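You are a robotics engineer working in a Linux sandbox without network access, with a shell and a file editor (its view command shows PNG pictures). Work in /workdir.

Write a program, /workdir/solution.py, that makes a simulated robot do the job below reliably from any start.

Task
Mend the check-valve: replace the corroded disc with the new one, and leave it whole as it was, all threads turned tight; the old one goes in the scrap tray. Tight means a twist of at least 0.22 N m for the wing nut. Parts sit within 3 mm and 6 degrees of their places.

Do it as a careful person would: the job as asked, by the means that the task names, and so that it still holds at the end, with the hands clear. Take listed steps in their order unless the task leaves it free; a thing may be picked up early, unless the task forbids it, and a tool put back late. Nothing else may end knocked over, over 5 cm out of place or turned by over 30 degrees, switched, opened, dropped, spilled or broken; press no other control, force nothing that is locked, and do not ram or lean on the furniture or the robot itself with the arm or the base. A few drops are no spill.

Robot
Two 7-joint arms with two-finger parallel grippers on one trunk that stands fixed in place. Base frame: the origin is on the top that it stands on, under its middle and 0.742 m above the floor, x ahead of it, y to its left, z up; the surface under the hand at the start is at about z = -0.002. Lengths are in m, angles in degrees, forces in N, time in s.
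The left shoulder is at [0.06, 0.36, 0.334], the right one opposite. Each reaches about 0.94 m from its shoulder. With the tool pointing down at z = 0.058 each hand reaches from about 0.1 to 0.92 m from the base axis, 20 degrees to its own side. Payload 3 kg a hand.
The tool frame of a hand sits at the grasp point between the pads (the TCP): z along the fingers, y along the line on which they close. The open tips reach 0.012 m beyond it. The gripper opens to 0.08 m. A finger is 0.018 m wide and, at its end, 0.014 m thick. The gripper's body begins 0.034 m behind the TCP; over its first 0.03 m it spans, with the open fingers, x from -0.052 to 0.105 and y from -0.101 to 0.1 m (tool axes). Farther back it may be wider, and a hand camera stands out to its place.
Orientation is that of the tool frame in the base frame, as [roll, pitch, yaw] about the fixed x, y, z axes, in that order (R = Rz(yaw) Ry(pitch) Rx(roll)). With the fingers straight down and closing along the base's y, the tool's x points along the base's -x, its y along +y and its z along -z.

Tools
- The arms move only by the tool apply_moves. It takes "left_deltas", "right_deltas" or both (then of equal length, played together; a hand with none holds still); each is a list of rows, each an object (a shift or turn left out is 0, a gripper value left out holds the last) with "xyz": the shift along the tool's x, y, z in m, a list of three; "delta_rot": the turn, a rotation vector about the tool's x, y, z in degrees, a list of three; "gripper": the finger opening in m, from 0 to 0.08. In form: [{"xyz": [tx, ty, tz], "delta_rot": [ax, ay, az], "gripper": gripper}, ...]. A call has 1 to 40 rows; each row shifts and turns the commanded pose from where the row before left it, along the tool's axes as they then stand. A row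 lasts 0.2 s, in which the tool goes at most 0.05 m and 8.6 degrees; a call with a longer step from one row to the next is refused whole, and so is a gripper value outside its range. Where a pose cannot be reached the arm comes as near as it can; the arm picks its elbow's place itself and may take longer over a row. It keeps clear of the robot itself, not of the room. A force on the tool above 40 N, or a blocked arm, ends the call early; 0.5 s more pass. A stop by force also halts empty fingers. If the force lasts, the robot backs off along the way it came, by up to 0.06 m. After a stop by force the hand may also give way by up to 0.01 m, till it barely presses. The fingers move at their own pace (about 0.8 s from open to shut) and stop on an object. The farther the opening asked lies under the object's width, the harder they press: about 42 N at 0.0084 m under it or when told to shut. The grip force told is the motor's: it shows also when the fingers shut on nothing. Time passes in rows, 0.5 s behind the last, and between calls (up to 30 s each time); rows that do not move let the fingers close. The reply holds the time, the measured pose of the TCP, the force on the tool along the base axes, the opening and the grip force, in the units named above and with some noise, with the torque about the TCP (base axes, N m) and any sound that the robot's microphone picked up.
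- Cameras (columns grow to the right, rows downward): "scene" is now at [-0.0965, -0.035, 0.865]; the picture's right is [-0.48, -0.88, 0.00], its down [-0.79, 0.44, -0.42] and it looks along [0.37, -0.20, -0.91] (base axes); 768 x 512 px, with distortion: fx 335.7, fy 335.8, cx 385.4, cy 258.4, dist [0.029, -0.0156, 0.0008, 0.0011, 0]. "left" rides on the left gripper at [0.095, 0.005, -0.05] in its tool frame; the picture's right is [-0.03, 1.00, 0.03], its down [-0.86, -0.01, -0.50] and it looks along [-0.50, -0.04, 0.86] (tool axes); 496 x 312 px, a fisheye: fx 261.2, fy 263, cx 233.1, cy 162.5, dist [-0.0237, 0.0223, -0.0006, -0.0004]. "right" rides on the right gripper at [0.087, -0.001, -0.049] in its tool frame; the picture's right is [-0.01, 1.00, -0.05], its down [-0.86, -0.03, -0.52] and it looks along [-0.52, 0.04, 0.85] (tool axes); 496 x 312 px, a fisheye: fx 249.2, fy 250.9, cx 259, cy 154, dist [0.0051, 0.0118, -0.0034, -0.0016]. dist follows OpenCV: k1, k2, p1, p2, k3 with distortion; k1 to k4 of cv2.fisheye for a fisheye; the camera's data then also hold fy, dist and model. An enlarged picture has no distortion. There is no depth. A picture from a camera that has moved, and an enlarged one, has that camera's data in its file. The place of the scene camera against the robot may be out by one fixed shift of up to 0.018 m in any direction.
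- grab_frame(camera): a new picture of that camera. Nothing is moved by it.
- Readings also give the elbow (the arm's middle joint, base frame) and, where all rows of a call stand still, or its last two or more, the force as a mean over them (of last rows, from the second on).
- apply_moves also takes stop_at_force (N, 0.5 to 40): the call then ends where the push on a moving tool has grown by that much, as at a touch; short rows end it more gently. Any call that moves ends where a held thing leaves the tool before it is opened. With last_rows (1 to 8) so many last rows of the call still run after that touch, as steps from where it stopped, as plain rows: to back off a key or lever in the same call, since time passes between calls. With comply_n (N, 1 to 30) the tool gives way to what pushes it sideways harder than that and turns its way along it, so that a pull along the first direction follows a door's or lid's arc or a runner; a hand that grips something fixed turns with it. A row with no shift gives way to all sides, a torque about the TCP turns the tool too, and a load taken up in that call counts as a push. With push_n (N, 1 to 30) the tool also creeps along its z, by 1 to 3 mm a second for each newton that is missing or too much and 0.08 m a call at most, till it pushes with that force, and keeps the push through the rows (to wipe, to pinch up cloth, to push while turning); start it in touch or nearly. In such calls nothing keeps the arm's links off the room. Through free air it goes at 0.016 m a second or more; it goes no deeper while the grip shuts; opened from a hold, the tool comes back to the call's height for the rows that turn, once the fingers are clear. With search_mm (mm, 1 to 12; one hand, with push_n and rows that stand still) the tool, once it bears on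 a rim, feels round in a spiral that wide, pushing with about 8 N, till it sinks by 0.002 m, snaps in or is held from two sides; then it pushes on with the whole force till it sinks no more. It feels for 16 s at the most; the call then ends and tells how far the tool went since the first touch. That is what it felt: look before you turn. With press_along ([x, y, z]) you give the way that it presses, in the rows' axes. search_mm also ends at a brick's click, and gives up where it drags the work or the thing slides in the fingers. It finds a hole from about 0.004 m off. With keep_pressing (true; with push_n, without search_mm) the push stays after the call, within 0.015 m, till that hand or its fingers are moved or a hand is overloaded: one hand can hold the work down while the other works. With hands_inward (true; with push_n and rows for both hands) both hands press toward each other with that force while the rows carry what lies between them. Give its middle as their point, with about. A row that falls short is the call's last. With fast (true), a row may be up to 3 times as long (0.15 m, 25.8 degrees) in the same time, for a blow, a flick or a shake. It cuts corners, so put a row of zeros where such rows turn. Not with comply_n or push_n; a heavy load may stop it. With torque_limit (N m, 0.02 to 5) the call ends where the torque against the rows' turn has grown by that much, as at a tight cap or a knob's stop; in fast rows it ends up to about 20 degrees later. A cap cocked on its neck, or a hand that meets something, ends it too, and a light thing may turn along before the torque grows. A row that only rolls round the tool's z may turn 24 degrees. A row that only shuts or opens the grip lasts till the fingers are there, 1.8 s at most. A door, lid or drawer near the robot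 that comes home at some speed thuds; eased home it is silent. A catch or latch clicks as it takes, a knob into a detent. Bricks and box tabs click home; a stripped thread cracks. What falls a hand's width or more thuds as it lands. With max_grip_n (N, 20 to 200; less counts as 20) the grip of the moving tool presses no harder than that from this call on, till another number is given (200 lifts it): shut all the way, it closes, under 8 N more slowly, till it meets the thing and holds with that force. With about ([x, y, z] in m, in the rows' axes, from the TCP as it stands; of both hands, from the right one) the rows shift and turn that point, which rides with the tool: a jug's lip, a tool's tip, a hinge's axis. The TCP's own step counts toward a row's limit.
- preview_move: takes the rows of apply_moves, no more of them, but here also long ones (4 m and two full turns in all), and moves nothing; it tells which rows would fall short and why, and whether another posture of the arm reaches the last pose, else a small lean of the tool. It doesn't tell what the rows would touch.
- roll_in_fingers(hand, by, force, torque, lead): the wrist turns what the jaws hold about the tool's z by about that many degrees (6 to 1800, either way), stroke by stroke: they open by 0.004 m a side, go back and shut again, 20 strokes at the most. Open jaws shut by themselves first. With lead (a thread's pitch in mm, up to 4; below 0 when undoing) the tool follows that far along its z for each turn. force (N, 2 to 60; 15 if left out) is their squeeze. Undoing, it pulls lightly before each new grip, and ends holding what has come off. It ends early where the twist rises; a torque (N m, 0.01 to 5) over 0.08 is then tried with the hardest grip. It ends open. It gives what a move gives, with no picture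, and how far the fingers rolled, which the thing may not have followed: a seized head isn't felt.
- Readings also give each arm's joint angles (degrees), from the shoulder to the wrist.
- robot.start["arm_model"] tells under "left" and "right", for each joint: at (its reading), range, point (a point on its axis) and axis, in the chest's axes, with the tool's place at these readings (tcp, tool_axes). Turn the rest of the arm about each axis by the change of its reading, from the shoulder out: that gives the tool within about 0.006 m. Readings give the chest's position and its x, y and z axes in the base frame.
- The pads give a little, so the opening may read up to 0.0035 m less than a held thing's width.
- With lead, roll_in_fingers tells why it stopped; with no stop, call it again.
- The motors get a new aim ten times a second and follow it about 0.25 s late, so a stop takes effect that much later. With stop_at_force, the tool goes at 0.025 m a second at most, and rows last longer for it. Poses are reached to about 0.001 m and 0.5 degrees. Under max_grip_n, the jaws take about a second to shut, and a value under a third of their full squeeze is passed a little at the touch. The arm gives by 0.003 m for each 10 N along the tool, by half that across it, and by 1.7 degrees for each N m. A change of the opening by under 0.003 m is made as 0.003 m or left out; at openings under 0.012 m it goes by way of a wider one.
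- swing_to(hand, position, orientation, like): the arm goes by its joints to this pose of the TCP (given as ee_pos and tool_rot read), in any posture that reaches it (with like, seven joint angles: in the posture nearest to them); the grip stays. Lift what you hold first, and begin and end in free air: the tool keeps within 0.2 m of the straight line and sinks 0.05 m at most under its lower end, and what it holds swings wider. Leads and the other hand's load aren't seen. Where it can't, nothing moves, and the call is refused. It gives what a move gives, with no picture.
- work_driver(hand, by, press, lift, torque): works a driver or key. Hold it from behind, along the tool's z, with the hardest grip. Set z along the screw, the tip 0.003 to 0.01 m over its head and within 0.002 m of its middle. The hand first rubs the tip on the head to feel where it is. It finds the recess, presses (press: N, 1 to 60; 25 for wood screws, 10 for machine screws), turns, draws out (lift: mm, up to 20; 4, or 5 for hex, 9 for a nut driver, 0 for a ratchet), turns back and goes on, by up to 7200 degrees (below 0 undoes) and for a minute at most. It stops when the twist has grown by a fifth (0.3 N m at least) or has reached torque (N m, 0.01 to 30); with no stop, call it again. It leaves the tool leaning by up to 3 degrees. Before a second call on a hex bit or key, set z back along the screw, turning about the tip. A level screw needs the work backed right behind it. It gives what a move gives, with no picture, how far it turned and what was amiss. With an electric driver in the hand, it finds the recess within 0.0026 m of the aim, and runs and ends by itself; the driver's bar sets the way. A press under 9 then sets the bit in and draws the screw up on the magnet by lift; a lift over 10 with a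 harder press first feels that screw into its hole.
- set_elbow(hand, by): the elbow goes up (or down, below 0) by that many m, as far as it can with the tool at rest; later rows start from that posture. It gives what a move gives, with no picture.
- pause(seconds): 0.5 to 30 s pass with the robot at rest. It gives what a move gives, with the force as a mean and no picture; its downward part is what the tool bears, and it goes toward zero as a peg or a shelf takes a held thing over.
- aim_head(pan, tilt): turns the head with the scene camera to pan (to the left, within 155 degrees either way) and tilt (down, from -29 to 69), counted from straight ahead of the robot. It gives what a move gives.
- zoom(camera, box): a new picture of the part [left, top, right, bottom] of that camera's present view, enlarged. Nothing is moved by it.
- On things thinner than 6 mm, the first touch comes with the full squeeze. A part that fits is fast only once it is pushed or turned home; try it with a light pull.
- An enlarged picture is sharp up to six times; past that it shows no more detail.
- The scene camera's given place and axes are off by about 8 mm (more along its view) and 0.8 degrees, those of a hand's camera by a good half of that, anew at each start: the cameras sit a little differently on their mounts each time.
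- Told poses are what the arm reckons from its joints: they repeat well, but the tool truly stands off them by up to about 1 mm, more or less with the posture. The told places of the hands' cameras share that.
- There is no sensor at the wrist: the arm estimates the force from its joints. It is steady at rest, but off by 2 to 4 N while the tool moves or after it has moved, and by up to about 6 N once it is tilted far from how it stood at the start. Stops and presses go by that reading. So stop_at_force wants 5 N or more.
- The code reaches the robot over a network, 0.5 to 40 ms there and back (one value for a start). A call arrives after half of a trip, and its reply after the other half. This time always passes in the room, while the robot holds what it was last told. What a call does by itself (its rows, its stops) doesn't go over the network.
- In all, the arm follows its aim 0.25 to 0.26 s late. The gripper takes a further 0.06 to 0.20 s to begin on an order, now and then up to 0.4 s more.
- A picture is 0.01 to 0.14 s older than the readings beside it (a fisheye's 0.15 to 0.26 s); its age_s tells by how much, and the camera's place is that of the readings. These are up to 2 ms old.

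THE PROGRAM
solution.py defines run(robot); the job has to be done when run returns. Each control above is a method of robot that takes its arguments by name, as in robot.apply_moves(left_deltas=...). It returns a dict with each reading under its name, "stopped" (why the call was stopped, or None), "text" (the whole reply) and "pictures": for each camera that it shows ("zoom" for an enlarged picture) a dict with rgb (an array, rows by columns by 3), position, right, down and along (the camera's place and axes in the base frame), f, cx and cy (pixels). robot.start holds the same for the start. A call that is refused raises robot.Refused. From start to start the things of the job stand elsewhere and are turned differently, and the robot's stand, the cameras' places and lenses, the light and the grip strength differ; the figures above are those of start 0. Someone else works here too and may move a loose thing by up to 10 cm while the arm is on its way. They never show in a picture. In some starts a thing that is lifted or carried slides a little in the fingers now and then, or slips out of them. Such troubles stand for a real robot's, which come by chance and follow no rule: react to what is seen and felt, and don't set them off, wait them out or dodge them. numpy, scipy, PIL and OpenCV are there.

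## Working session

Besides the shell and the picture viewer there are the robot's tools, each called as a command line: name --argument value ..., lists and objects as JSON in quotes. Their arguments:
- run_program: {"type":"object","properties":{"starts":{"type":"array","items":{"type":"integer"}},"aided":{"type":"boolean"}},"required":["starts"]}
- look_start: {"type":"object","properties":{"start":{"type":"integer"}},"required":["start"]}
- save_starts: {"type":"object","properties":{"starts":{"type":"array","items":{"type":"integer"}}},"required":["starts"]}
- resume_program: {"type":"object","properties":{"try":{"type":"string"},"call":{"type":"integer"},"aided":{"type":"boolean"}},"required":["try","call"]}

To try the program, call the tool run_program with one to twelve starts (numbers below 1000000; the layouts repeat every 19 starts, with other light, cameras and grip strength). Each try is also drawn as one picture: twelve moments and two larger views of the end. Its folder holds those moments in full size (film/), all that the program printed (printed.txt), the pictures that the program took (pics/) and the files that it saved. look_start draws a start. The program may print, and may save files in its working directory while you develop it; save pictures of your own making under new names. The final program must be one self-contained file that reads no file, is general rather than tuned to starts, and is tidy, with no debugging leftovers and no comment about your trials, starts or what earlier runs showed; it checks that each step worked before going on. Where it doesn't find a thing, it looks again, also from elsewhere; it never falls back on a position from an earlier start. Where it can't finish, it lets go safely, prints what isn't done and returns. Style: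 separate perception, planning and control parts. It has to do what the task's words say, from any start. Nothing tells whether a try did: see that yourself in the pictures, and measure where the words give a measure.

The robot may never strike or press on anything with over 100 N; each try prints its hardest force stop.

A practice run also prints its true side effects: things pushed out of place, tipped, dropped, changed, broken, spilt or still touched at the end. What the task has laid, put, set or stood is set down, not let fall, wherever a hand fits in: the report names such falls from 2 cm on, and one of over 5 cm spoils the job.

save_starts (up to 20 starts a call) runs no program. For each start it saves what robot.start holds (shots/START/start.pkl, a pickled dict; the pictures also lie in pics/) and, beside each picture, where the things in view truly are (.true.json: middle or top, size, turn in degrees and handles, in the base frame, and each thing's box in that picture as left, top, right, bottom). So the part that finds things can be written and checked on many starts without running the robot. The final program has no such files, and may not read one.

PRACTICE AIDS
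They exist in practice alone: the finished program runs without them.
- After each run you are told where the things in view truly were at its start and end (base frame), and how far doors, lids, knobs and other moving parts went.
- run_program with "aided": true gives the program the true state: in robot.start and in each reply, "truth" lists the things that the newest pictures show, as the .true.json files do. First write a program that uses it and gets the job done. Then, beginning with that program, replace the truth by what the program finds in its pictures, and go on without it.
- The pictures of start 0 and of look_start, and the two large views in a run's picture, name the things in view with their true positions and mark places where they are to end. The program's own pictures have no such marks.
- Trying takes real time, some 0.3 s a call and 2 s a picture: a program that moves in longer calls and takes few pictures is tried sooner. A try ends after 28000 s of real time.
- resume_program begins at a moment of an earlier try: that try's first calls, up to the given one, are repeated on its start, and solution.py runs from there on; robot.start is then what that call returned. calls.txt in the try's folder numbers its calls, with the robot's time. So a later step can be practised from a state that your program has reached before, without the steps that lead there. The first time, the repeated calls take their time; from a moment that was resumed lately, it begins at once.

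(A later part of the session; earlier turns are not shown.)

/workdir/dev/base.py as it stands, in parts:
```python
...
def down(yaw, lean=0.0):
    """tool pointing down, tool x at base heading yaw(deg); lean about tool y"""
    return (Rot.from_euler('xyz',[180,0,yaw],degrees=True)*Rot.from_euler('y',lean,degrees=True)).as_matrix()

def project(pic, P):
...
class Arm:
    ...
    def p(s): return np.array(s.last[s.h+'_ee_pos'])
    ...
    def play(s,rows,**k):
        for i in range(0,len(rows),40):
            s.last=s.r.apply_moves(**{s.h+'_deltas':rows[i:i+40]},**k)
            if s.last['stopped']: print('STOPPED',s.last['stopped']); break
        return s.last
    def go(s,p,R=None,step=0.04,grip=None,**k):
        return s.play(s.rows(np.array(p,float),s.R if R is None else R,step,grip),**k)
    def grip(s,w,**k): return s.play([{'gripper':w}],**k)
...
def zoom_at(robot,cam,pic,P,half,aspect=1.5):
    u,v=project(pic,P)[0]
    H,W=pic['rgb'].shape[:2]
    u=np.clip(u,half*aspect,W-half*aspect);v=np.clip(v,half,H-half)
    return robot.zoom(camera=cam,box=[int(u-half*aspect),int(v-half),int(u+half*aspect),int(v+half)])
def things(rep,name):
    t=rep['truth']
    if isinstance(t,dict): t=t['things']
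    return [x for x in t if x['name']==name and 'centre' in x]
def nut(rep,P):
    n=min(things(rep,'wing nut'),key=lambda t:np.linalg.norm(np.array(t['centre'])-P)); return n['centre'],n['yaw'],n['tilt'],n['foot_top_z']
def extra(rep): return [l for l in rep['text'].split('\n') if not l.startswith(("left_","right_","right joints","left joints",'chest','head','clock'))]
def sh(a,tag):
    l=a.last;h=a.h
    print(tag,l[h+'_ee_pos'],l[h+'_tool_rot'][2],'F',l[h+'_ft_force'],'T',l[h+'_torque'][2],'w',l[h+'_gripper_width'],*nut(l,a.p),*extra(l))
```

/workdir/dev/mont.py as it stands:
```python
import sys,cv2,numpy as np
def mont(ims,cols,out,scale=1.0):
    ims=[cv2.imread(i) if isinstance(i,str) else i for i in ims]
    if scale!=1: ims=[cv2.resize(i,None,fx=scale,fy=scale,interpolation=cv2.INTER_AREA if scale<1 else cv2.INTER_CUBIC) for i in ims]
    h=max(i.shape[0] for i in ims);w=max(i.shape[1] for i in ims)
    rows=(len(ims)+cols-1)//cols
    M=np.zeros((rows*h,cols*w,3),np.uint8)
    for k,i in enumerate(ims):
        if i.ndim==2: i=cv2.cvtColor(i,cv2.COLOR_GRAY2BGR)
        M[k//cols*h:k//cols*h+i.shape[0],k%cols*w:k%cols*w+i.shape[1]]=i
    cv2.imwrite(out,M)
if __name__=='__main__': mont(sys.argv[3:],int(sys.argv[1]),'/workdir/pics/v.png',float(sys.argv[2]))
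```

resume_program --try "009_start13" --call 244 --aided true

```text
start 13: the program ran to its end; ended at 442 s after 67 calls; force stops 0; side effects: none; picture: runs/010_start13/film.png
truly, at the start (base frame, m): new disc middle [0.244, -0.171, 0.035], turned -103.0 degrees; valve bonnet middle [0.386, -0.25, 0.09], turned -90.0 degrees; wing nut middle [0.386, -0.194, 0.091], turned -90.0 degrees; wing nut middle [0.386, -0.307, 0.091], turned -90.0 degrees; scrap tray top [0.365, -0.427, 0.003], turned -96.0 degrees; scrap tray middle [0.365, -0.427, 0.014], turned -96.0 degrees; clamping nut middle [0.282, -0.665, 0.007], turned -67.0 degrees; clamping nut middle [0.219, -0.658, 0.007], turned -81.0 degrees; valve leaflet middle [0.633, -0.291, 0.129], turned -91.0 degrees; channel plate middle [0.356, -0.808, 0.015], turned -90.0 degrees; channel plate middle [0.443, -0.807, 0.014], turned -90.0 degrees; cap nut middle [0.402, 0.201, 0.029], turned -84.0 degrees; channel plate middle [0.268, -0.808, 0.015], turned -90.0 degrees
truly, at the end (base frame, m): new disc middle [0.244, -0.171, 0.035], turned -103.0 degrees; valve bonnet middle [0.386, -0.25, 0.09], turned -90.0 degrees; wing nut middle [0.386, -0.194, 0.091], turned -90.0 degrees; wing nut middle [0.386, -0.307, 0.091], turned -155.0 degrees; scrap tray top [0.365, -0.427, 0.003], turned -96.0 degrees; scrap tray middle [0.365, -0.427, 0.014], turned -96.0 degrees; valve leaflet middle [0.633, -0.291, 0.129], turned -91.0 degrees; clamping nut middle [0.282, -0.665, 0.007], turned -67.0 degrees; clamping nut middle [0.219, -0.658, 0.007], turned -81.0 degrees; cap nut middle [0.402, 0.201, 0.029], turned -84.0 degrees
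[82.5, -81.4, -95.9, 160.5, -92.7, 80.3, 10.6]
-37.1 0.13 
-41.2 0.19 
-45.3 0.16 
-49.1 0.14 
-53.2 0.13 
-57.3 0.13 
-61.1 0.1 
-65.2 0.15 
-69.2 -0.01 
-73.0 0.12 
-77.2 0.26 
-81.2 0.23 
-85.2 0.09 
-89.0 -0.05 
-93.1 0.15 
-97.3 0.16 
-101.3 0.0 
-105.2 0.03 
-109.4 0.11 
-113.1 0.12 
-117.3 0.09 
-121.0 0.09 
-125.2 0.07 
-129.0 0.1 
-133.1 0.08 (-131.6, 1.17, 0.0159, 39.2, -97.0, [0.08, 0.102])
-137.4 0.1 (-135.5, 1.29, 0.0161, 39.3, -101.0, [0.08, 0.102])
-141.3 0.05 (-139.3, 1.1, 0.0161, 38.4, -105.0, [0.08, 0.102])
-145.0 0.16 (-143.2, 1.15, 0.0164, 39.1, -108.0, [0.08, 0.102])
-149.2 0.12 (-147.1, 1.3, 0.0169, 39.6, -111.0, [0.08, 0.102])
-153.3 0.04 (-151.1, 1.18, 0.0177, 39.0, -113.0, [0.08, 0.102])
-157.3 0.11 (-154.7, 1.42, 0.0185, 39.3, -116.0, [0.08, 0.102])
-160.9 0.01 (-158.9, 1.58, 0.0192, 38.9, -118.0, [0.08, 0.102])
-165.1 0.25 (-162.8, 1.46, 0.0198, 38.8, -121.0, [0.08, 0.102])
-168.6 0.33 (-166.7, 1.53, 0.0203, 39.4, -124.0, [0.08, 0.102])
-173.1 0.1 (-170.6, 1.69, 0.0208, 38.4, -128.0, [0.08, 0.102])
-177.2 0.14 (-174.4, 1.63, 0.0213, 39.0, -131.0, [0.08, 0.102])
178.9 0.18 (-178.2, 1.76, 0.0218, 38.8, -133.0, [0.08, 0.102])
175.1 0.19 (177.7, 1.88, 0.0226, 38.7, -136.0, [0.08, 0.102])
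171.1 0.17 (173.6, 1.86, 0.0234, 38.5, -139.0, [0.08, 0.102])
166.9 0.27 (170.0, 1.9, 0.0237, 39.0, -142.0, [0.08, 0.102])
163.0 -0.04 (166.1, 1.94, 0.0242, 38.5, -146.0, [0.08, 0.102])
158.8 0.2 (162.5, 1.98, 0.0247, 38.8, -149.0, [0.08, 0.102])
154.8 0.16 (158.4, 2.11, 0.0252, 38.9, -152.0, [0.08, 0.102])
151.0 0.08 (154.6, 2.51, 0.0257, 39.4, -155.0, [0.08, 0.102])
```

```bash
cd /workdir; cat >> dev/base.py <<'E'
def view_pose(a,P,yaw,lean,dist):
    """tool pose that puts P on the camera axis at dist"""
    R=down(yaw,lean); c=np.array([0.09,0,-0.05])+dist*np.array([-0.5,0,0.866])
    return np.array(P)-R@c,R
def goyaw(a,p,yaw,lean=0,**k):
    mid=70 if a.h=='left' else 235
    y0=np.degrees(np.arctan2(a.R[1,1],a.R[0,1]))+90; y0=(y0-mid+180)%360+mid-180
    if abs(yaw-y0)>150: a.go((a.p+p)/2,down((yaw+y0)/2,lean))
    return a.go(p,down(yaw,lean),**k)
def unscrew(a,n):
    N=np.array(n['centre']); foot=n['foot_top_z'][0]
    lo=40 if a.h=='left' else 100
    yaw=(n['yaw']-lo)%180+lo
    goyaw(a,np.array([N[0],N[1],0.15]),yaw,grip=0.03)
    z=foot+0.0135
    for k in range(14):
        a.go([N[0],N[1],z+0.025],down(yaw));a.go([N[0],N[1],z],down(yaw),step=0.01)
        by=lo+180-yaw; m=int(np.ceil(by/8.5))
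        a.play([{'gripper':0},{'xyz':[0,0,-0.001]}]+[{'delta_rot':[0,0,-by/m],'xyz':[0,0,-by/m/360*0.00125]}]*m+[{'xyz':[0,0,-0.002]}]); sh(a,'stroke')
        if a.p[2]>z+0.0025: break
        c,y,_,ft=nut(a.last,a.p)
        z=ft[0]+0.0135
        yaw=(y-lo+40)%180+lo-40
        a.play([{'xyz':[0,0,0.003]},{'gripper':0.03},{'xyz':[0,0,-0.025]},{}]+[{'delta_rot':[0,0,22.5]}]*8)
    print(a.last[a.h+'_joint angles'])
    a.go(a.p+[0,0,0.03],step=0.01)
def putdown(a,xy,z):
    a.go([xy[0],xy[1],a.p[2]]); a.go([xy[0],xy[1],z+0.004],step=0.02); a.go([xy[0],xy[1],z-0.004],step=0.001,stop_at_force=5); sh(a,'put')
    a.grip(a.last[a.h+'_gripper_width']+0.02); a.go([xy[0],xy[1],0.15])
E
cat dev/base.py > solution.py; cat >> solution.py <<'E'
def run(robot):
    st=robot.start
    b=Arm(robot,'right'); a=Arm(robot,'left')
    b.last=robot.swing_to(hand='right',position=[0.22,-0.75,0.40],orientation=[180,0,112],like=[-68,-10,0,120,0,70,0]); print(b.last['right_joint angles'],extra(b.last))
    B=np.array(things(st,'valve bonnet')[0]['centre']); tz=things(st,'new disc')[0]['foot_top_z'][0]
    a.go([B[0],B[1],0.34])
    for n,xy in zip(things(st,'wing nut'),[(0.33,-0.06),(0.40,-0.06)]):
        unscrew(a,n); putdown(a,xy,tz+0.0135)
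    t=things(st,'valve bonnet')[0]
    goyaw(a,np.array([B[0],B[1],0.15]),180,grip=0.05); a.go([B[0],B[1],t['foot_top_z'][1]-0.012],step=0.01); a.grip(0); sh(a,'bonnet')
    a.go(a.p+[0,0,0.05],step=0.005); sh(a,'up'); robot.grab_frame(camera='left')
    putdown(a,(0.25,0.0),tz+0.032)
    goyaw(a,np.array([B[0],B[1],0.15]),180)
    r=robot.grab_frame(camera='left'); zoom_at(robot,'left',r['pictures']['left'],B,100)
    print(r['truth'])
E
```

```text
(no output)
```

run_program --starts '[13]' --aided true

```text
start 13: the program ran to its end; ended at 299 s after 123 calls; force stops 0; side effects: none; picture: runs/011_start13/film.png
truly, at the start (base frame, m): new disc middle [0.244, -0.171, 0.035], turned -103.0 degrees; valve bonnet middle [0.386, -0.25, 0.09], turned -90.0 degrees; wing nut middle [0.386, -0.194, 0.091], turned -90.0 degrees; wing nut middle [0.386, -0.307, 0.091], turned -90.0 degrees; scrap tray top [0.365, -0.427, 0.003], turned -96.0 degrees; scrap tray middle [0.365, -0.427, 0.014], turned -96.0 degrees; clamping nut middle [0.282, -0.665, 0.007], turned -67.0 degrees; clamping nut middle [0.219, -0.658, 0.007], turned -81.0 degrees; valve leaflet middle [0.633, -0.291, 0.129], turned -91.0 degrees; channel plate middle [0.356, -0.808, 0.015], turned -90.0 degrees; channel plate middle [0.443, -0.807, 0.014], turned -90.0 degrees; cap nut middle [0.402, 0.201, 0.029], turned -84.0 degrees; channel plate middle [0.268, -0.808, 0.015], turned -90.0 degrees
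truly, at the end (base frame, m): new disc middle [0.244, -0.171, 0.035], turned -103.0 degrees; valve bonnet middle [0.251, 0.0, 0.021], turned -90.0 degrees; wing nut middle [0.331, -0.06, 0.011], turned 39.0 degrees; wing nut middle [0.4, -0.061, 0.011], turned 40.0 degrees; corroded disc middle [0.386, -0.25, 0.063], turned -90.0 degrees; scrap tray top [0.365, -0.427, 0.003], turned -96.0 degrees; scrap tray middle [0.365, -0.427, 0.014], turned -96.0 degrees; valve leaflet middle [0.633, -0.291, 0.129], turned -91.0 degrees; channel plate middle [0.268, -0.808, 0.015], turned -90.0 degrees; channel plate middle [0.174, -0.815, 0.015], turned -83.0 degrees; clamping nut middle [0.219, -0.658, 0.007], turned -81.0 degrees; clamping nut middle [0.282, -0.665, 0.007], turned -67.0 degrees; plate rest middle [0.306, -0.834, 0.006], turned -108.0 degrees; channel plate middle [0.356, -0.808, 0.015], turned -90.0 degrees
F [2.4, 0.4, -5.8] T -0.14 w 0.0291 [0.4, -0.061, 0.011] 40.0 0 [-0.001, 0.022]
STOPPED stopped in row 5 (left hand): the force on the tool changed by as much as was asked; the commanded pose now lies on the row's line, as far along as the tool got
put [0.251, 0.0001, 0.0316] -179.9 F [0.6, 1.0, -2.8] T 0.1 w 0.0291 [0.331, -0.06, 0.011] 39.0 0 [-0.001, 0.022] stopped in row 5 (left hand): the force on the tool changed by as much as was asked; the commanded pose now lies on the row's line, as far along as the tool got
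[{'name': 'new disc', 'centre': [0.244, -0.171, 0.035], 'size': [0.047, 0.047, 0.072], 'yaw': -103.0, 'tilt': 0, 'foot_top_z': [-0.001, 0.071]}, {'name': 'valve bonnet', 'centre': [0.251, 0.0, 0.021], 'size': [0.138, 0.07, 0.044], 'yaw': -90.0, 'tilt': 0, 'foot_top_z': [-0.001, 0.043]}, {'name': 'wing nut', 'centre': [0.331, -0.06, 0.011], 'size': [0.035, 0.017, 0.022], 'yaw': 39.0, 'tilt': 0, 'foot_top_z': [-0.001, 0.022]}, {'name': 'wing nut', 'centre': [0.4, -0.061, 0.011], 'size': [0.035, 0.017, 0.022], 'yaw': 40.0, 'tilt': 0, 'foot_top_z': [-0.001, 0.022]}, {'name': 'corroded disc', 'centre': [0.386, -0.25, 0.063], 'size': [0.047, 0.047, 0.072], 'yaw': -90.0, 'tilt': 0, 'foot_top_z': [0.027, 0.098]}, {'name': 'scrap tray', 'top': [0.365, -0.427, 0.003], 'size': [0.106, 0.154], 'yaw': -96.0}, {'name': 'scrap tray', 'centre': [0.365, -0.427, 0.014], 'size': [0.111, 0.16, 0.03], 'yaw': -96.0, 'tilt': 0, 'foot_top_z': [-0.001, 0.029]}, {'name': 'valve leaflet', 'centre': [0.633, -0.291, 0.129], 'size': [0.41, 0.188, 0.259], 'yaw': -91.0, 'tilt': 0, 'foot_top_z': [-0.001, 0.258]}, {'name': 'channel plate', 'centre': [0.268, -0.808, 0.015], 'size': [0.19, 0.058, 0.004], 'yaw': -90.0, 'tilt': 0, 'foot_top_z': [0.013, 0.017]}, {'name': 'channel plate', 'centre': [0.174, -0.815, 0.015], 'size': [0.19, 0.058, 0.004], 'yaw': -83.0, 'tilt': 0, 'foot_top_z': [0.013, 0.017]}, {'name': 'clamping nut', 'centre': [0.219, -0.658, 0.007], 'size': [0.026, 0.026, 0.016], 'yaw': -81.0, 'tilt': 0, 'foot_top_z': [-0.001, 0.015]}, {'name': 'clamping nut', 'centre': [0.282, -0.665, 0.007], 'size': [0.026, 0.026, 0.016], 'yaw': -67.0, 'tilt': 0, 'foot_top_z': [-0.001, 0.015]}, {'name': 'plate rest', 'centre': [0.306, -0.834, 0.006], 'size': [0.121, 0.334, 0.013], 'yaw': -108.0, 'tilt': 0, 'foot_top_z':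 [-0.001, 0.013]}, {'name': 'channel plate', 'centre': [0.356, -0.808, 0.015], 'size': [0.19, 0.058, 0.004], 'yaw': -90.0, 'tilt': 0, 'foot_top_z': [0.013, 0.017]}]
```

```bash
cd /workdir; ls -la --time-style=full-iso runs/011*/ runs/011*/pics/*.png solution.py
```

```text
-rw-r--r-- 1 agent agent 209463 1970-01-01 00:00:00.000000000 +0000 runs/011_start13/pics/000_left.png
-rw-r--r-- 1 agent agent 235474 1970-01-01 00:00:00.000000000 +0000 runs/011_start13/pics/000_right.png
-rw-r--r-- 1 agent agent 492004 1970-01-01 00:00:00.000000000 +0000 runs/011_start13/pics/000_scene.png
-rw-r--r-- 1 agent agent 206955 1970-01-01 00:00:00.000000000 +0000 runs/011_start13/pics/143_left.png
-rw-r--r-- 1 agent agent 207565 1970-01-01 00:00:00.000000000 +0000 runs/011_start13/pics/151_left.png
-rw-r--r-- 1 agent agent 330826 1970-01-01 00:00:00.000000000 +0000 runs/011_start13/pics/152_zoom.png
-rw-r--r-- 1 agent agent   5608 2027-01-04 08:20:42.254866972 +0000 solution.py

runs/011_start13/:
total 1648
drwxr-xr-x  4 agent agent    4096 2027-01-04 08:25:22.270046158 +0000 .
drwxr-xr-x 11 agent agent    4096 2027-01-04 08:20:53.874033327 +0000 ..
-rw-r--r--  1 agent agent    2790 1970-01-01 00:00:00.000000000 +0000 calls.txt
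drwxr-xr-x  2 agent agent    4096 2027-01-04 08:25:22.246046157 +0000 film
-rw-r--r--  1 agent agent 1647781 1970-01-01 00:00:00.000000000 +0000 film.png
drwxr-xr-x  2 agent agent    4096 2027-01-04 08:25:08.396080982 +0000 pics
-rw-r--r--  1 agent agent    6597 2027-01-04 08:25:08.402045495 +0000 printed.txt
-rw-r--r--  1 agent agent    5608 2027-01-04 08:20:53.882309458 +0000 solution.py
```

```bash
cd /workdir; head -32 runs/011*/printed.txt | cut -c1-150; cd runs/011*/pics; python3 /workdir/dev/mont.py 3 1 143_left.png 151_left.png 152_zoom.png
```

```text
[-68.6, -24.5, 0.7, 133.7, 0.4, 70.8, 0.0] []
stroke [0.3854, -0.1942, 0.0936] -139.9 F [1.6, -1.2, -3.7] T 0.08 w 0.0146 [0.386, -0.194, 0.092] 18.0 0 [0.08, 0.103]
stroke [0.3853, -0.1947, 0.0947] -139.5 F [-3.9, -0.1, -3.6] T -0.04 w 0.0156 [0.386, -0.194, 0.092] -140.0 0 [0.081, 0.103]
stroke [0.385, -0.1948, 0.095] -140.0 F [-1.1, -2.5, -3.4] T -0.01 w 0.0156 [0.386, -0.194, 0.093] 39.0 0 [0.082, 0.104]
stroke [0.3855, -0.1944, 0.0961] -139.7 F [0.3, -1.5, -5.2] T 0.08 w 0.0156 [0.386, -0.194, 0.093] -139.0 0 [0.082, 0.105]
stroke [0.386, -0.1939, 0.0963] -139.9 F [0.8, -1.2, -5.0] T 0.08 w 0.0156 [0.386, -0.194, 0.094] 39.0 0 [0.083, 0.105]
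stroke [0.3857, -0.1941, 0.0968] -140.2 F [0.2, -2.6, -5.6] T 0.25 w 0.0156 [0.386, -0.194, 0.095] -140.0 0 [0.083, 0.106]
stroke [0.3852, -0.1947, 0.0972] -140.2 F [-3.5, -0.3, -3.3] T -0.04 w 0.0156 [0.386, -0.194, 0.095] 39.0 0 [0.084, 0.106]
stroke [0.3856, -0.194, 0.0972] -140.0 F [0.9, -0.9, -5.1] T 0.07 w 0.0156 [0.386, -0.194, 0.096] -140.0 0 [0.085, 0.107]
stroke [0.3856, -0.1942, 0.0984] -140.2 F [-0.7, -1.6, -5.1] T -0.02 w 0.0156 [0.386, -0.194, 0.096] 40.0 0 [0.085, 0.108]
stroke [0.3857, -0.194, 0.0988] -139.8 F [0.5, -1.6, -7.4] T 0.04 w 0.0156 [0.386, -0.194, 0.097] -140.0 0 [0.086, 0.108]
stroke [0.3861, -0.1945, 0.1029] -140.2 F [-2.8, 0.9, -0.6] T 0.02 w 0.0156 [0.386, -0.194, 0.1] 39.0 0 [0.089, 0.111]
[81.7, 36.6, -23.8, 105.5, 21.3, 42.0, 85.9]
STOPPED stopped in row 7 (left hand): the force on the tool changed by as much as was asked; the commanded pose now lies on the row's line, as far alo
put [0.3304, -0.0605, 0.0138] -140.2 F [-0.1, -0.3, -0.1] T 0.06 w 0.0156 [0.331, -0.06, 0.011] 39.0 0 [-0.001, 0.022] stopped in row 7 (left hand): t
stroke [0.3859, -0.3071, 0.0927] -139.8 F [4.2, -6.7, -6.5] T 0.09 w 0.0156 [0.386, -0.307, 0.092] 40.0 0 [0.08, 0.103]
stroke [0.3861, -0.3066, 0.0934] -139.7 F [2.4, 1.5, -1.7] T 0.11 w 0.0156 [0.386, -0.307, 0.092] -140.0 0 [0.081, 0.103]
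stroke [0.3857, -0.3069, 0.0955] -139.8 F [-3.3, 3.0, -2.0] T 0.02 w 0.0156 [0.386, -0.307, 0.093] 39.0 0 [0.082, 0.104]
stroke [0.3861, -0.3069, 0.0959] -140.0 F [1.3, -1.1, -3.4] T 0.11 w 0.0156 [0.386, -0.307, 0.093] -140.0 0 [0.082, 0.105]
stroke [0.3859, -0.3069, 0.096] -139.8 F [1.1, -1.8, -4.5] T 0.1 w 0.0156 [0.386, -0.307, 0.094] 40.0 0 [0.083, 0.105]
stroke [0.3868, -0.3062, 0.0972] -139.9 F [2.1, 0.6, -2.3] T 0.03 w 0.0156 [0.386, -0.307, 0.095] -141.0 0 [0.083, 0.106]
stroke [0.3859, -0.307, 0.0975] -139.8 F [0.8, -2.3, -3.0] T 0.1 w 0.0156 [0.386, -0.307, 0.095] 41.0 0 [0.084, 0.106]
stroke [0.3859, -0.307, 0.0982] -140.2 F [2.4, 1.4, -4.2] T 0.07 w 0.0156 [0.386, -0.307, 0.096] -141.0 0 [0.085, 0.107]
stroke [0.3861, -0.3067, 0.0993] -140.0 F [1.7, 0.5, -4.1] T 0.07 w 0.0156 [0.386, -0.307, 0.096] 40.0 0 [0.085, 0.108]
stroke [0.3859, -0.3068, 0.0986] -140.2 F [1.1, -1.9, -6.4] T 0.0 w 0.0156 [0.386, -0.307, 0.097] -140.0 0 [0.086, 0.108]
stroke [0.3856, -0.3071, 0.1015] -139.8 F [-0.5, 1.0, -1.1] T 0.0 w 0.0156 [0.386, -0.307, 0.099] 39.0 0 [0.088, 0.11]
stroke [0.3853, -0.3069, 0.104] -139.7 F [-1.9, -2.9, -1.6] T -0.15 w 0.0156 [0.386, -0.306, 0.1] -139.0 0 [0.089, 0.111]
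stroke [0.3861, -0.3069, 0.1064] -140.2 F [0.2, 0.9, -0.7] T -0.13 w 0.0153 [0.386, -0.307, 0.101] 39.0 0 [0.089, 0.112]
[88.4, 56.7, -35.4, 74.7, 34.2, 58.9, 87.8]
STOPPED stopped in row 3 (left hand): the force on the tool changed by as much as was asked; the commanded pose now lies on the row's line, as far alo
put [0.4002, -0.0609, 0.0161] -139.8 F [-1.1, 0.6, 0.5] T 0.0 w 0.0153 [0.4, -0.061, 0.011] 40.0 0 [-0.001, 0.022] stopped in row 3 (left hand): the f
bonnet [0.3858, -0.2496, 0.1004] -179.9 F [-0.2, -0.5, 0.8] T 0.12 w 0.0291 [0.4, -0.061, 0.011] 40.0 0 [-0.001, 0.022]
```

View /workdir/pics/v.png

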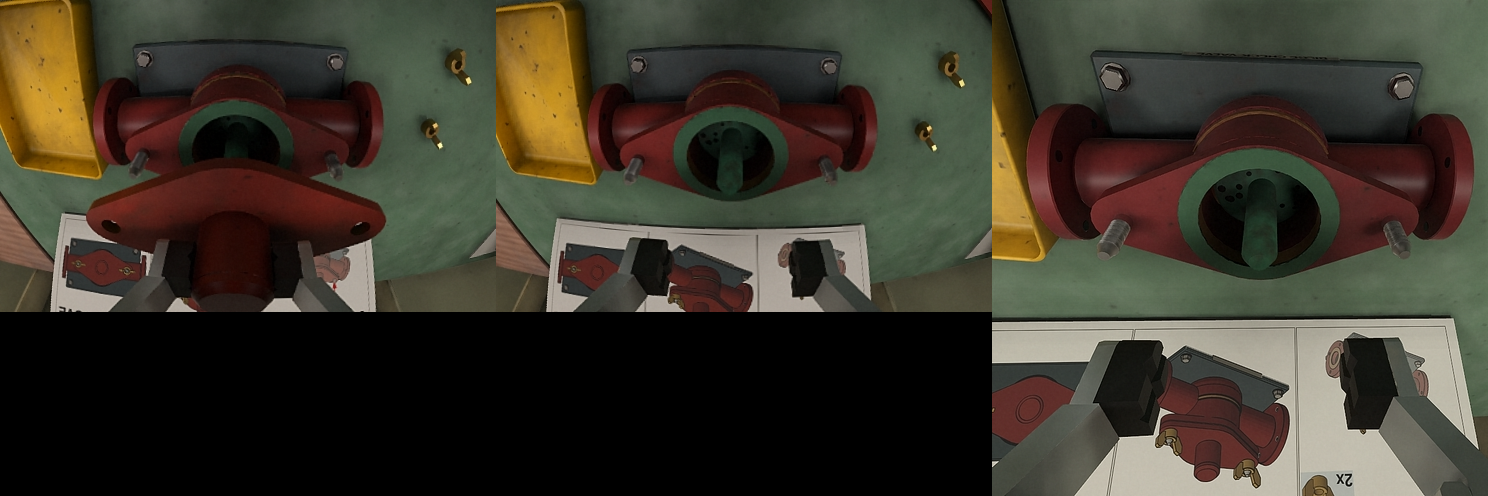

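```bash
cd /workdir; cat >> dev/base.py <<'E'
SHOTS=[]
def shoot(a,P,half,tag):
    """zoom of hand camera around P (half = px of native picture); P None: native"""
    st=a.r.start; pic=dict(st['pictures'][a.h]) if a.h in st['pictures'] else None
    if not hasattr(a,'mount'):
        a.last=a.r.pause(seconds=0.5); pic=a.r.grab_frame(camera=a.h)['pictures'][a.h]
        a.mount=(pic,a.R.T@(pic['position']-a.p),{k:a.R.T@pic[k] for k in('right','down','along')})
    pic=dict(a.mount[0]); pic['position']=a.p+a.R@a.mount[1]; pic.update({k:a.R@v for k,v in a.mount[2].items()})
    if P is None: r=a.r.grab_frame(camera=a.h); q=r['pictures'][a.h]; box=None
    else:
        u,v=project(pic,P)[0]
        box=[int(max(0,u-half)),int(max(0,v-half)),int(min(496,u+half)),int(min(312,v+half))]
        r=a.r.zoom(camera=a.h,box=box); q=r['pictures']['zoom']
    SHOTS.append(dict(tag=tag,hand=a.h,pic=q,p=a.p,R=a.R,w=a.last[a.h+'_gripper_width'],truth=r.get('truth'),box=box))
def dump():
    pickle.dump(SHOTS,open('shots.pkl','wb'))
E
cat dev/base.py > solution.py; cat >> solution.py <<'E'
def run(robot):
    a=Arm(robot,'left')
    V=np.array([0.386,-0.25,0.06])
    def view(P,yaw,lean,dist,half,tag,grip=None):
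        p,R=view_pose(a,P,yaw,lean,dist)
        goyaw(a,p,yaw,lean,grip=grip); a.last=robot.pause(seconds=0.5); print(tag,np.round(p,3),a.p,extra(a.last)); shoot(a,P,half,tag)
    for w in (0.08,0.03,0.012):
        a.grip(w); shoot(a,a.p,30+w*1500,'fingers')
    for yaw,lean,d in [(180,0,0.2),(180,30,0.2),(220,0,0.2),(135,10,0.2),(90,0,0.2),(90,-25,0.28),(45,10,0.2),(0,15,0.2),(-60,10,0.2),(90,30,0.3),(170,-25,0.24)]:
        view(V,yaw,lean,d,30/d,'valve',0.08)
    a.go([0.33,-0.06,0.2],down(90))
    N=np.array([0.331,-0.06,0.011])
    for yaw,lean,d in [(40,0,0.16),(40,30,0.16),(130,-25,0.24),(130,0,0.16),(40,-25,0.24),(200,10,0.18)]:
        view(N,yaw,lean,d,42,'nut')
    N=np.array([0.251,0.0,0.021])
    a.go(a.p+[0,0,0.05])
    for yaw,lean,d in [(90,30,0.18),(90,0,0.2),(0,0,0.2),(0,-25,0.26),(80,-25,0.26)]:
        view(N,yaw,lean,d,22/d,'bonnet')
    N=np.array([0.244,-0.171,0.035])
    a.go(a.p+[0,0,0.08])
    for yaw,lean,d in [(100,-25,0.28),(100,0,0.2),(90,30,0.18),(10,10,0.2)]:
        view(N,yaw,lean,d,12/d,'disc')
    a.go([0.3,-0.2,0.3],down(180,20)); shoot(a,None,0,'over')
    dump()
E
```

```text
(no output)
```

resume_program --try "011_start13" --call 123 --aided true

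```text
start 13: the program ran to its end; ended at 404 s after 93 calls; force stops 0; side effects: none; picture: runs/012_start13/film.png
truly, at the start (base frame, m): new disc middle [0.244, -0.171, 0.035], turned -103.0 degrees; valve bonnet middle [0.386, -0.25, 0.09], turned -90.0 degrees; wing nut middle [0.386, -0.194, 0.091], turned -90.0 degrees; wing nut middle [0.386, -0.307, 0.091], turned -90.0 degrees; scrap tray top [0.365, -0.427, 0.003], turned -96.0 degrees; scrap tray middle [0.365, -0.427, 0.014], turned -96.0 degrees; clamping nut middle [0.282, -0.665, 0.007], turned -67.0 degrees; clamping nut middle [0.219, -0.658, 0.007], turned -81.0 degrees; valve leaflet middle [0.633, -0.291, 0.129], turned -91.0 degrees; channel plate middle [0.356, -0.808, 0.015], turned -90.0 degrees; channel plate middle [0.443, -0.807, 0.014], turned -90.0 degrees; cap nut middle [0.402, 0.201, 0.029], turned -84.0 degrees; channel plate middle [0.268, -0.808, 0.015], turned -90.0 degrees
truly, at the end (base frame, m): new disc middle [0.244, -0.171, 0.035], turned -103.0 degrees; valve bonnet middle [0.251, 0.0, 0.021], turned -90.0 degrees; wing nut middle [0.331, -0.06, 0.011], turned 39.0 degrees; wing nut middle [0.4, -0.061, 0.011], turned 40.0 degrees; corroded disc middle [0.386, -0.25, 0.063], turned -90.0 degrees; scrap tray top [0.365, -0.427, 0.003], turned -96.0 degrees; scrap tray middle [0.365, -0.427, 0.014], turned -96.0 degrees; channel plate middle [0.268, -0.808, 0.015], turned -90.0 degrees; channel plate middle [0.174, -0.815, 0.015], turned -83.0 degrees; valve leaflet middle [0.633, -0.291, 0.129], turned -91.0 degrees; clamping nut middle [0.219, -0.658, 0.007], turned -81.0 degrees; clamping nut middle [0.282, -0.665, 0.007],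 turned -67.0 degrees; plate rest middle [0.306, -0.834, 0.006], turned -108.0 degrees; channel plate middle [0.356, -0.808, 0.015], turned -90.0 degrees
valve [ 0.376 -0.25   0.183] [ 0.3766 -0.25    0.1835] []
valve [ 0.439 -0.25   0.172] [ 0.4381 -0.2504  0.1712] []
valve [ 0.378 -0.256  0.183] [ 0.3793 -0.2568  0.184 ] []
valve [ 0.394 -0.258  0.183] [ 0.3943 -0.2576  0.1829] []
valve [ 0.386 -0.24   0.183] [ 0.3857 -0.2401  0.1828] []
valve [ 0.386 -0.123  0.213] [ 0.3861 -0.1231  0.2136] []
valve [ 0.378 -0.258  0.183] [ 0.3774 -0.2584  0.1836] []
valve [ 0.364 -0.25   0.182] [ 0.3642 -0.2504  0.1817] []
valve [ 0.38  -0.24   0.183] [ 0.3798 -0.2402  0.183 ] []
valve [ 0.386 -0.303  0.272] [ 0.385  -0.2904  0.2545] []
valve [ 0.294 -0.234  0.19 ] [ 0.2931 -0.234   0.19  ] []
nut [ 0.323 -0.066  0.1  ] [ 0.3233 -0.0663  0.0996] []
nut [ 0.29  -0.094  0.083] [ 0.2911 -0.0939  0.0829] []
nut [0.271 0.012 0.141] [0.2696 0.0115 0.1411] []
nut [ 0.337 -0.068  0.1  ] [ 0.3365 -0.0679  0.1001] []
nut [0.403 0.    0.141] [4.027e-01 3.000e-04 1.418e-01] []
nut [ 0.348 -0.054  0.115] [ 0.348  -0.0529  0.116 ] []
bonnet [ 0.251 -0.053  0.113] [ 0.2511 -0.0528  0.1126] []
bonnet [0.251 0.01  0.144] [0.2503 0.0096 0.1448] []
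bonnet [0.261 0.    0.144] [ 0.2615 -0.0005  0.1439] []
bonnet [0.361 0.    0.163] [0.3607 0.0005 0.1629] []
bonnet [0.27  0.109 0.163] [0.2703 0.1087 0.1624] []
disc [ 0.222 -0.046  0.188] [ 0.222  -0.0462  0.1891] []
disc [ 0.242 -0.161  0.158] [ 0.2427 -0.1616  0.1589] []
disc [ 0.244 -0.224  0.127] [ 0.2438 -0.1853  0.1468] []
disc [ 0.233 -0.173  0.158] [ 0.2324 -0.1727  0.1581] []
```

```bash
cd /workdir; ls runs/012*; python3 -c "
import pickle,sys,glob; sys.path.insert(0,'dev')
from mont import mont
S=pickle.load(open(glob.glob('runs/012*/**/shots.pkl',recursive=True)[0],'rb'))
for i,s in enumerate(S): print(i,s['tag'],s['box'],s['pic']['rgb'].shape,s['pic']['f'],s['pic']['cx'],s['pic']['cy'],s['w'])
mont([s['pic']['rgb'][:,:,::-1] for s in S],6,'pics/v.png',0.6)"
```

```text
calls.txt
film
film.png
pics
printed.txt
shots.pkl
solution.py
0 fingers [80, 117, 380, 312] (496, 496, 3) 329.5 313.5 149.7 0.0801
1 fingers [155, 192, 305, 312] (496, 496, 3) 722.6 359.7 -52.2 0.0296
2 fingers [182, 219, 278, 312] (496, 496, 3) 1102.4 409.9 -259.3 0.0117
3 valve [88, 0, 388, 278] (496, 496, 3) 328.5 297.6 288.4 0.0801
4 valve [89, 0, 389, 280] (496, 496, 3) 328.9 295.6 286.5 0.0801
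5 valve [88, 0, 388, 278] (496, 496, 3) 328.5 297.6 288.4 0.0801
6 valve [87, 0, 387, 279] (496, 496, 3) 328.3 299.5 287.6 0.0801
7 valve [89, 0, 389, 279] (496, 496, 3) 328.9 295.6 287.4 0.0801
8 valve [132, 21, 347, 236] (496, 496, 3) 503.2 306.4 325.8 0.0801
9 valve [88, 0, 388, 278] (496, 496, 3) 328.5 297.6 288.4 0.0801
10 valve [88, 0, 388, 279] (496, 496, 3) 328.5 297.6 287.5 0.0801
11 valve [88, 0, 388, 279] (496, 496, 3) 328.5 297.6 287.5 0.0801
12 valve [123, 43, 323, 243] (496, 496, 3) 550.6 353.2 292.5 0.0801
13 valve [115, 4, 365, 254] (496, 496, 3) 413.0 299.2 316.5 0.0801
14 nut [196, 89, 280, 173] (496, 496, 3) 1453.6 393.1 416.1 0.0801
15 nut [194, 88, 278, 172] (496, 496, 3) 1451.5 404.9 422.0 0.0801
16 nut [197, 87, 281, 171] (496, 496, 3) 1453.6 387.3 427.7 0.0801
17 nut [196, 87, 280, 171] (496, 496, 3) 1451.5 393.2 427.4 0.0801
18 nut [198, 87, 282, 171] (496, 496, 3) 1451.5 380.9 427.4 0.0801
19 nut [195, 87, 279, 171] (496, 496, 3) 1451.5 399.1 427.8 0.0801
20 bonnet [116, 7, 360, 252] (496, 496, 3) 426.1 304.7 316.7 0.0801
21 bonnet [128, 19, 348, 239] (496, 496, 3) 488.6 309.2 323.5 0.0801
22 bonnet [127, 20, 347, 240] (496, 496, 3) 488.9 311.6 320.9 0.0801
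23 bonnet [156, 44, 325, 213] (496, 496, 3) 675.7 316.0 343.1 0.0801
24 bonnet [156, 43, 325, 213] (496, 496, 3) 675.2 316.1 344.7 0.0801
25 disc [199, 85, 285, 171] (496, 496, 3) 1418.2 366.5 429.3 0.0801
26 disc [178, 67, 298, 187] (496, 496, 3) 990.9 351.3 384.1 0.0801
27 disc [171, 67, 305, 200] (496, 496, 3) 883.1 341.4 346.7 0.0801
28 disc [178, 69, 298, 189] (496, 496, 3) 991.9 351.2 375.8 0.0801
29 over None (312, 496, 3) 256.5 262.3 159.4 0.0801
```

View /workdir/pics/v.png

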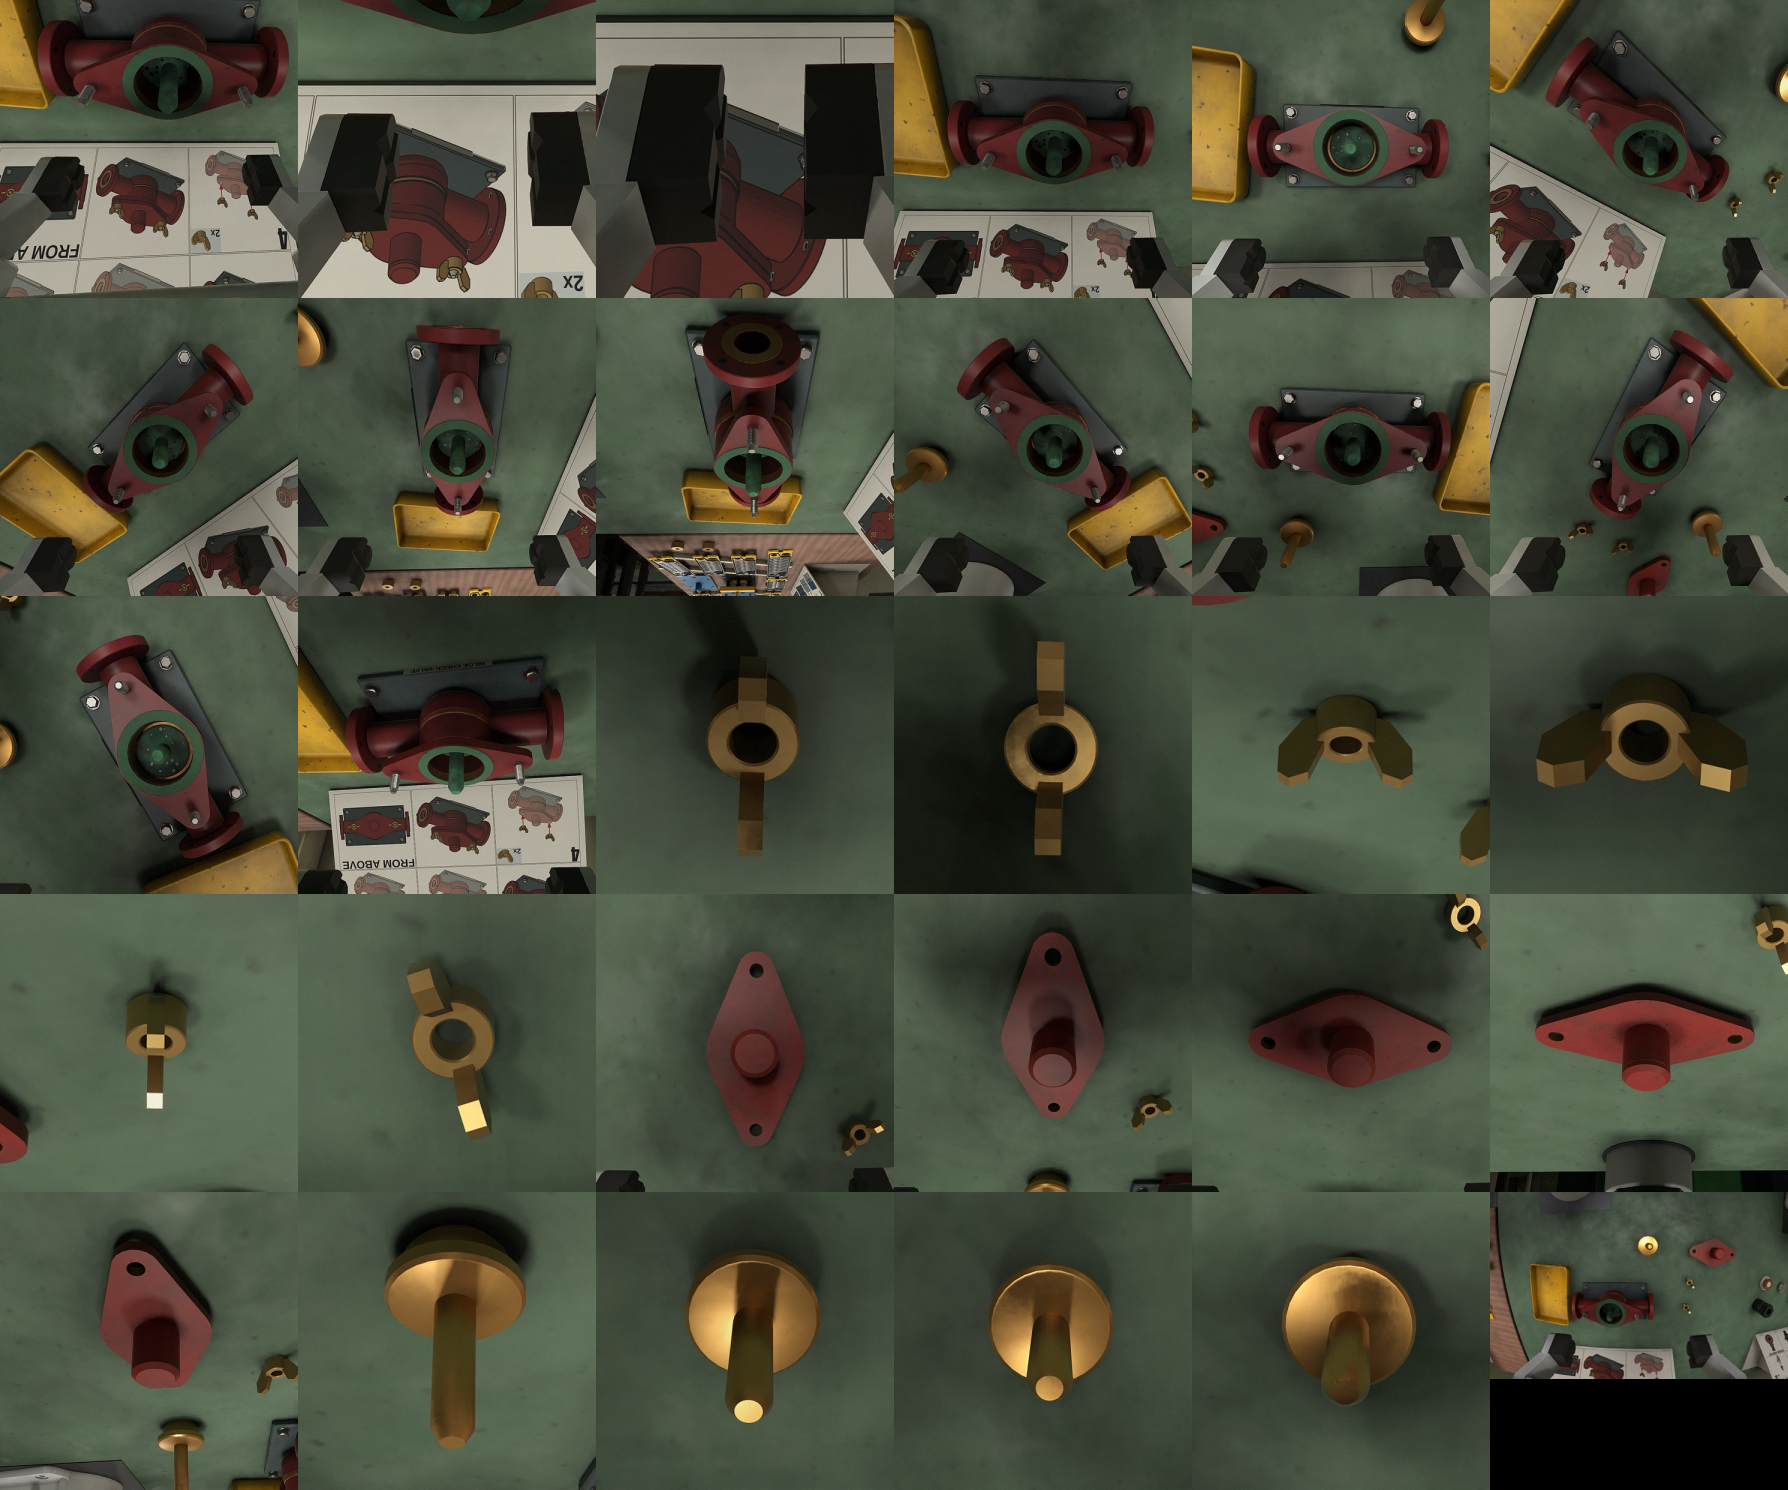

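```bash
cd /workdir; cat > dev/ba.py <<'E'
import pickle,sys,numpy as np,cv2
from scipy.optimize import least_squares
from scipy.spatial.transform import Rotation as Rot
def axes(p): return np.stack([p['right'],p['down'],p['along']],1)
def ba(S,tz,verbose=True):
    sift=cv2.SIFT_create(contrastThreshold=0.004)
    F=[]
    for s in S:
        p=s['pic']; g=cv2.cvtColor(p['rgb'],cv2.COLOR_RGB2GRAY); g=cv2.normalize(np.sqrt(g.astype(np.float32)),None,0,255,cv2.NORM_MINMAX).astype(np.uint8)
        A=axes(p); K=np.array([[p['f'],0,p['cx']],[0,p['f'],p['cy']],[0,0,1]])
        res=0.0006; c=p['position']+p['along']*(tz-p['position'][2])/p['along'][2]; o=c[:2]-0.24
        M=np.array([[0,res,o[0]-p['position'][0]],[res,0,o[1]-p['position'][1]],[0,0,tz-p['position'][2]]])
        H=K@A.T@M
        w=cv2.warpPerspective(g,H,(800,800),flags=cv2.WARP_INVERSE_MAP|cv2.INTER_LINEAR)
        m=cv2.erode(cv2.warpPerspective(np.full_like(g,255),H,(800,800),flags=cv2.WARP_INVERSE_MAP),np.ones((15,15)))
        k,d=sift.detectAndCompute(w,m)
        uv=np.array([x.pt for x in k])-0.25; r=np.c_[uv,np.ones(len(uv))]@M.T; r/=np.linalg.norm(r,axis=1)[:,None]
        F.append((r@A,d,np.array([x.size for x in k])))
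    I=[];J=[];RI=[];RJ=[]
    bf=cv2.BFMatcher()
    for i in range(len(S)):
        for j in range(i):
            for m,n in bf.knnMatch(F[i][1],F[j][1],k=2):
                if m.distance<0.7*n.distance and F[i][2][m.queryIdx]<10: I.append(i);J.append(j);RI.append(F[i][0][m.queryIdx]);RJ.append(F[j][0][m.trainIdx])
    I,J,RI,RJ=map(np.array,(I,J,RI,RJ))
    A=np.array([axes(s['pic']) for s in S]);C=np.array([s['pic']['position'] for s in S]);T=np.array([s['R'] for s in S])
    def res(x,k):
        D=Rot.from_rotvec(x[3:]*0.01).as_matrix(); Cc=C+T@(x[:3]*1e-3)
        a=np.einsum('nij,nj->ni',A[I[k]],RI[k]@D.T); b=np.einsum('nij,nj->ni',A[J[k]],RJ[k]@D.T)
        n=np.cross(a,b); n/=np.linalg.norm(n,axis=1)[:,None]
        return 1e3*np.sum(n*(Cc[I[k]]-Cc[J[k]]),1)
    x=np.zeros(6);al=np.ones(len(I),bool)
    for th in (15,5,2,1):
        k=np.abs(res(x,al))<th
        r=least_squares(res,x,args=(k,),loss='cauchy',f_scale=th/5); x=r.x
    if verbose: print(k.sum(),'rms',res(x,k).std().round(3),'offset mm(tool)',x[:3].round(2),'rot deg(cam)',np.degrees(x[3:]*.01).round(2),'sd',(np.sqrt(np.diag(np.linalg.inv(r.jac.T@r.jac)))*.2).round(2))
    return np.r_[x[:3]*1e-3,x[3:]*.01]
if __name__=='__main__':
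    S=pickle.load(open('/workdir/runs/012_start13/shots.pkl','rb'))
    ba(S[3:14],-0.001); ba(S[20:25],-0.001)
    np.save('/workdir/dev/off13.npy',ba(S[3:14]+S[20:25],-0.001))
E
time python3 dev/ba.py
```

```text
994 rms 0.343 offset mm(tool) [-6.72 -0.7   6.87] rot deg(cam) [ 0.21 -0.02  0.72] sd [0.16 0.07 0.26 0.01 0.03 0.04]
24 rms 0.509 offset mm(tool) [-80.04  -1.3  110.13] rot deg(cam) [16.08 -0.21 -2.07] sd [0.51 0.33 1.29 0.36 0.3  0.36]
1014 rms 0.347 offset mm(tool) [-6.7  -0.7   6.84] rot deg(cam) [ 0.2  -0.02  0.72] sd [0.16 0.07 0.26 0.01 0.03 0.04]
real	0m13.373s
user	0m23.518s
sys	0m0.638s
```

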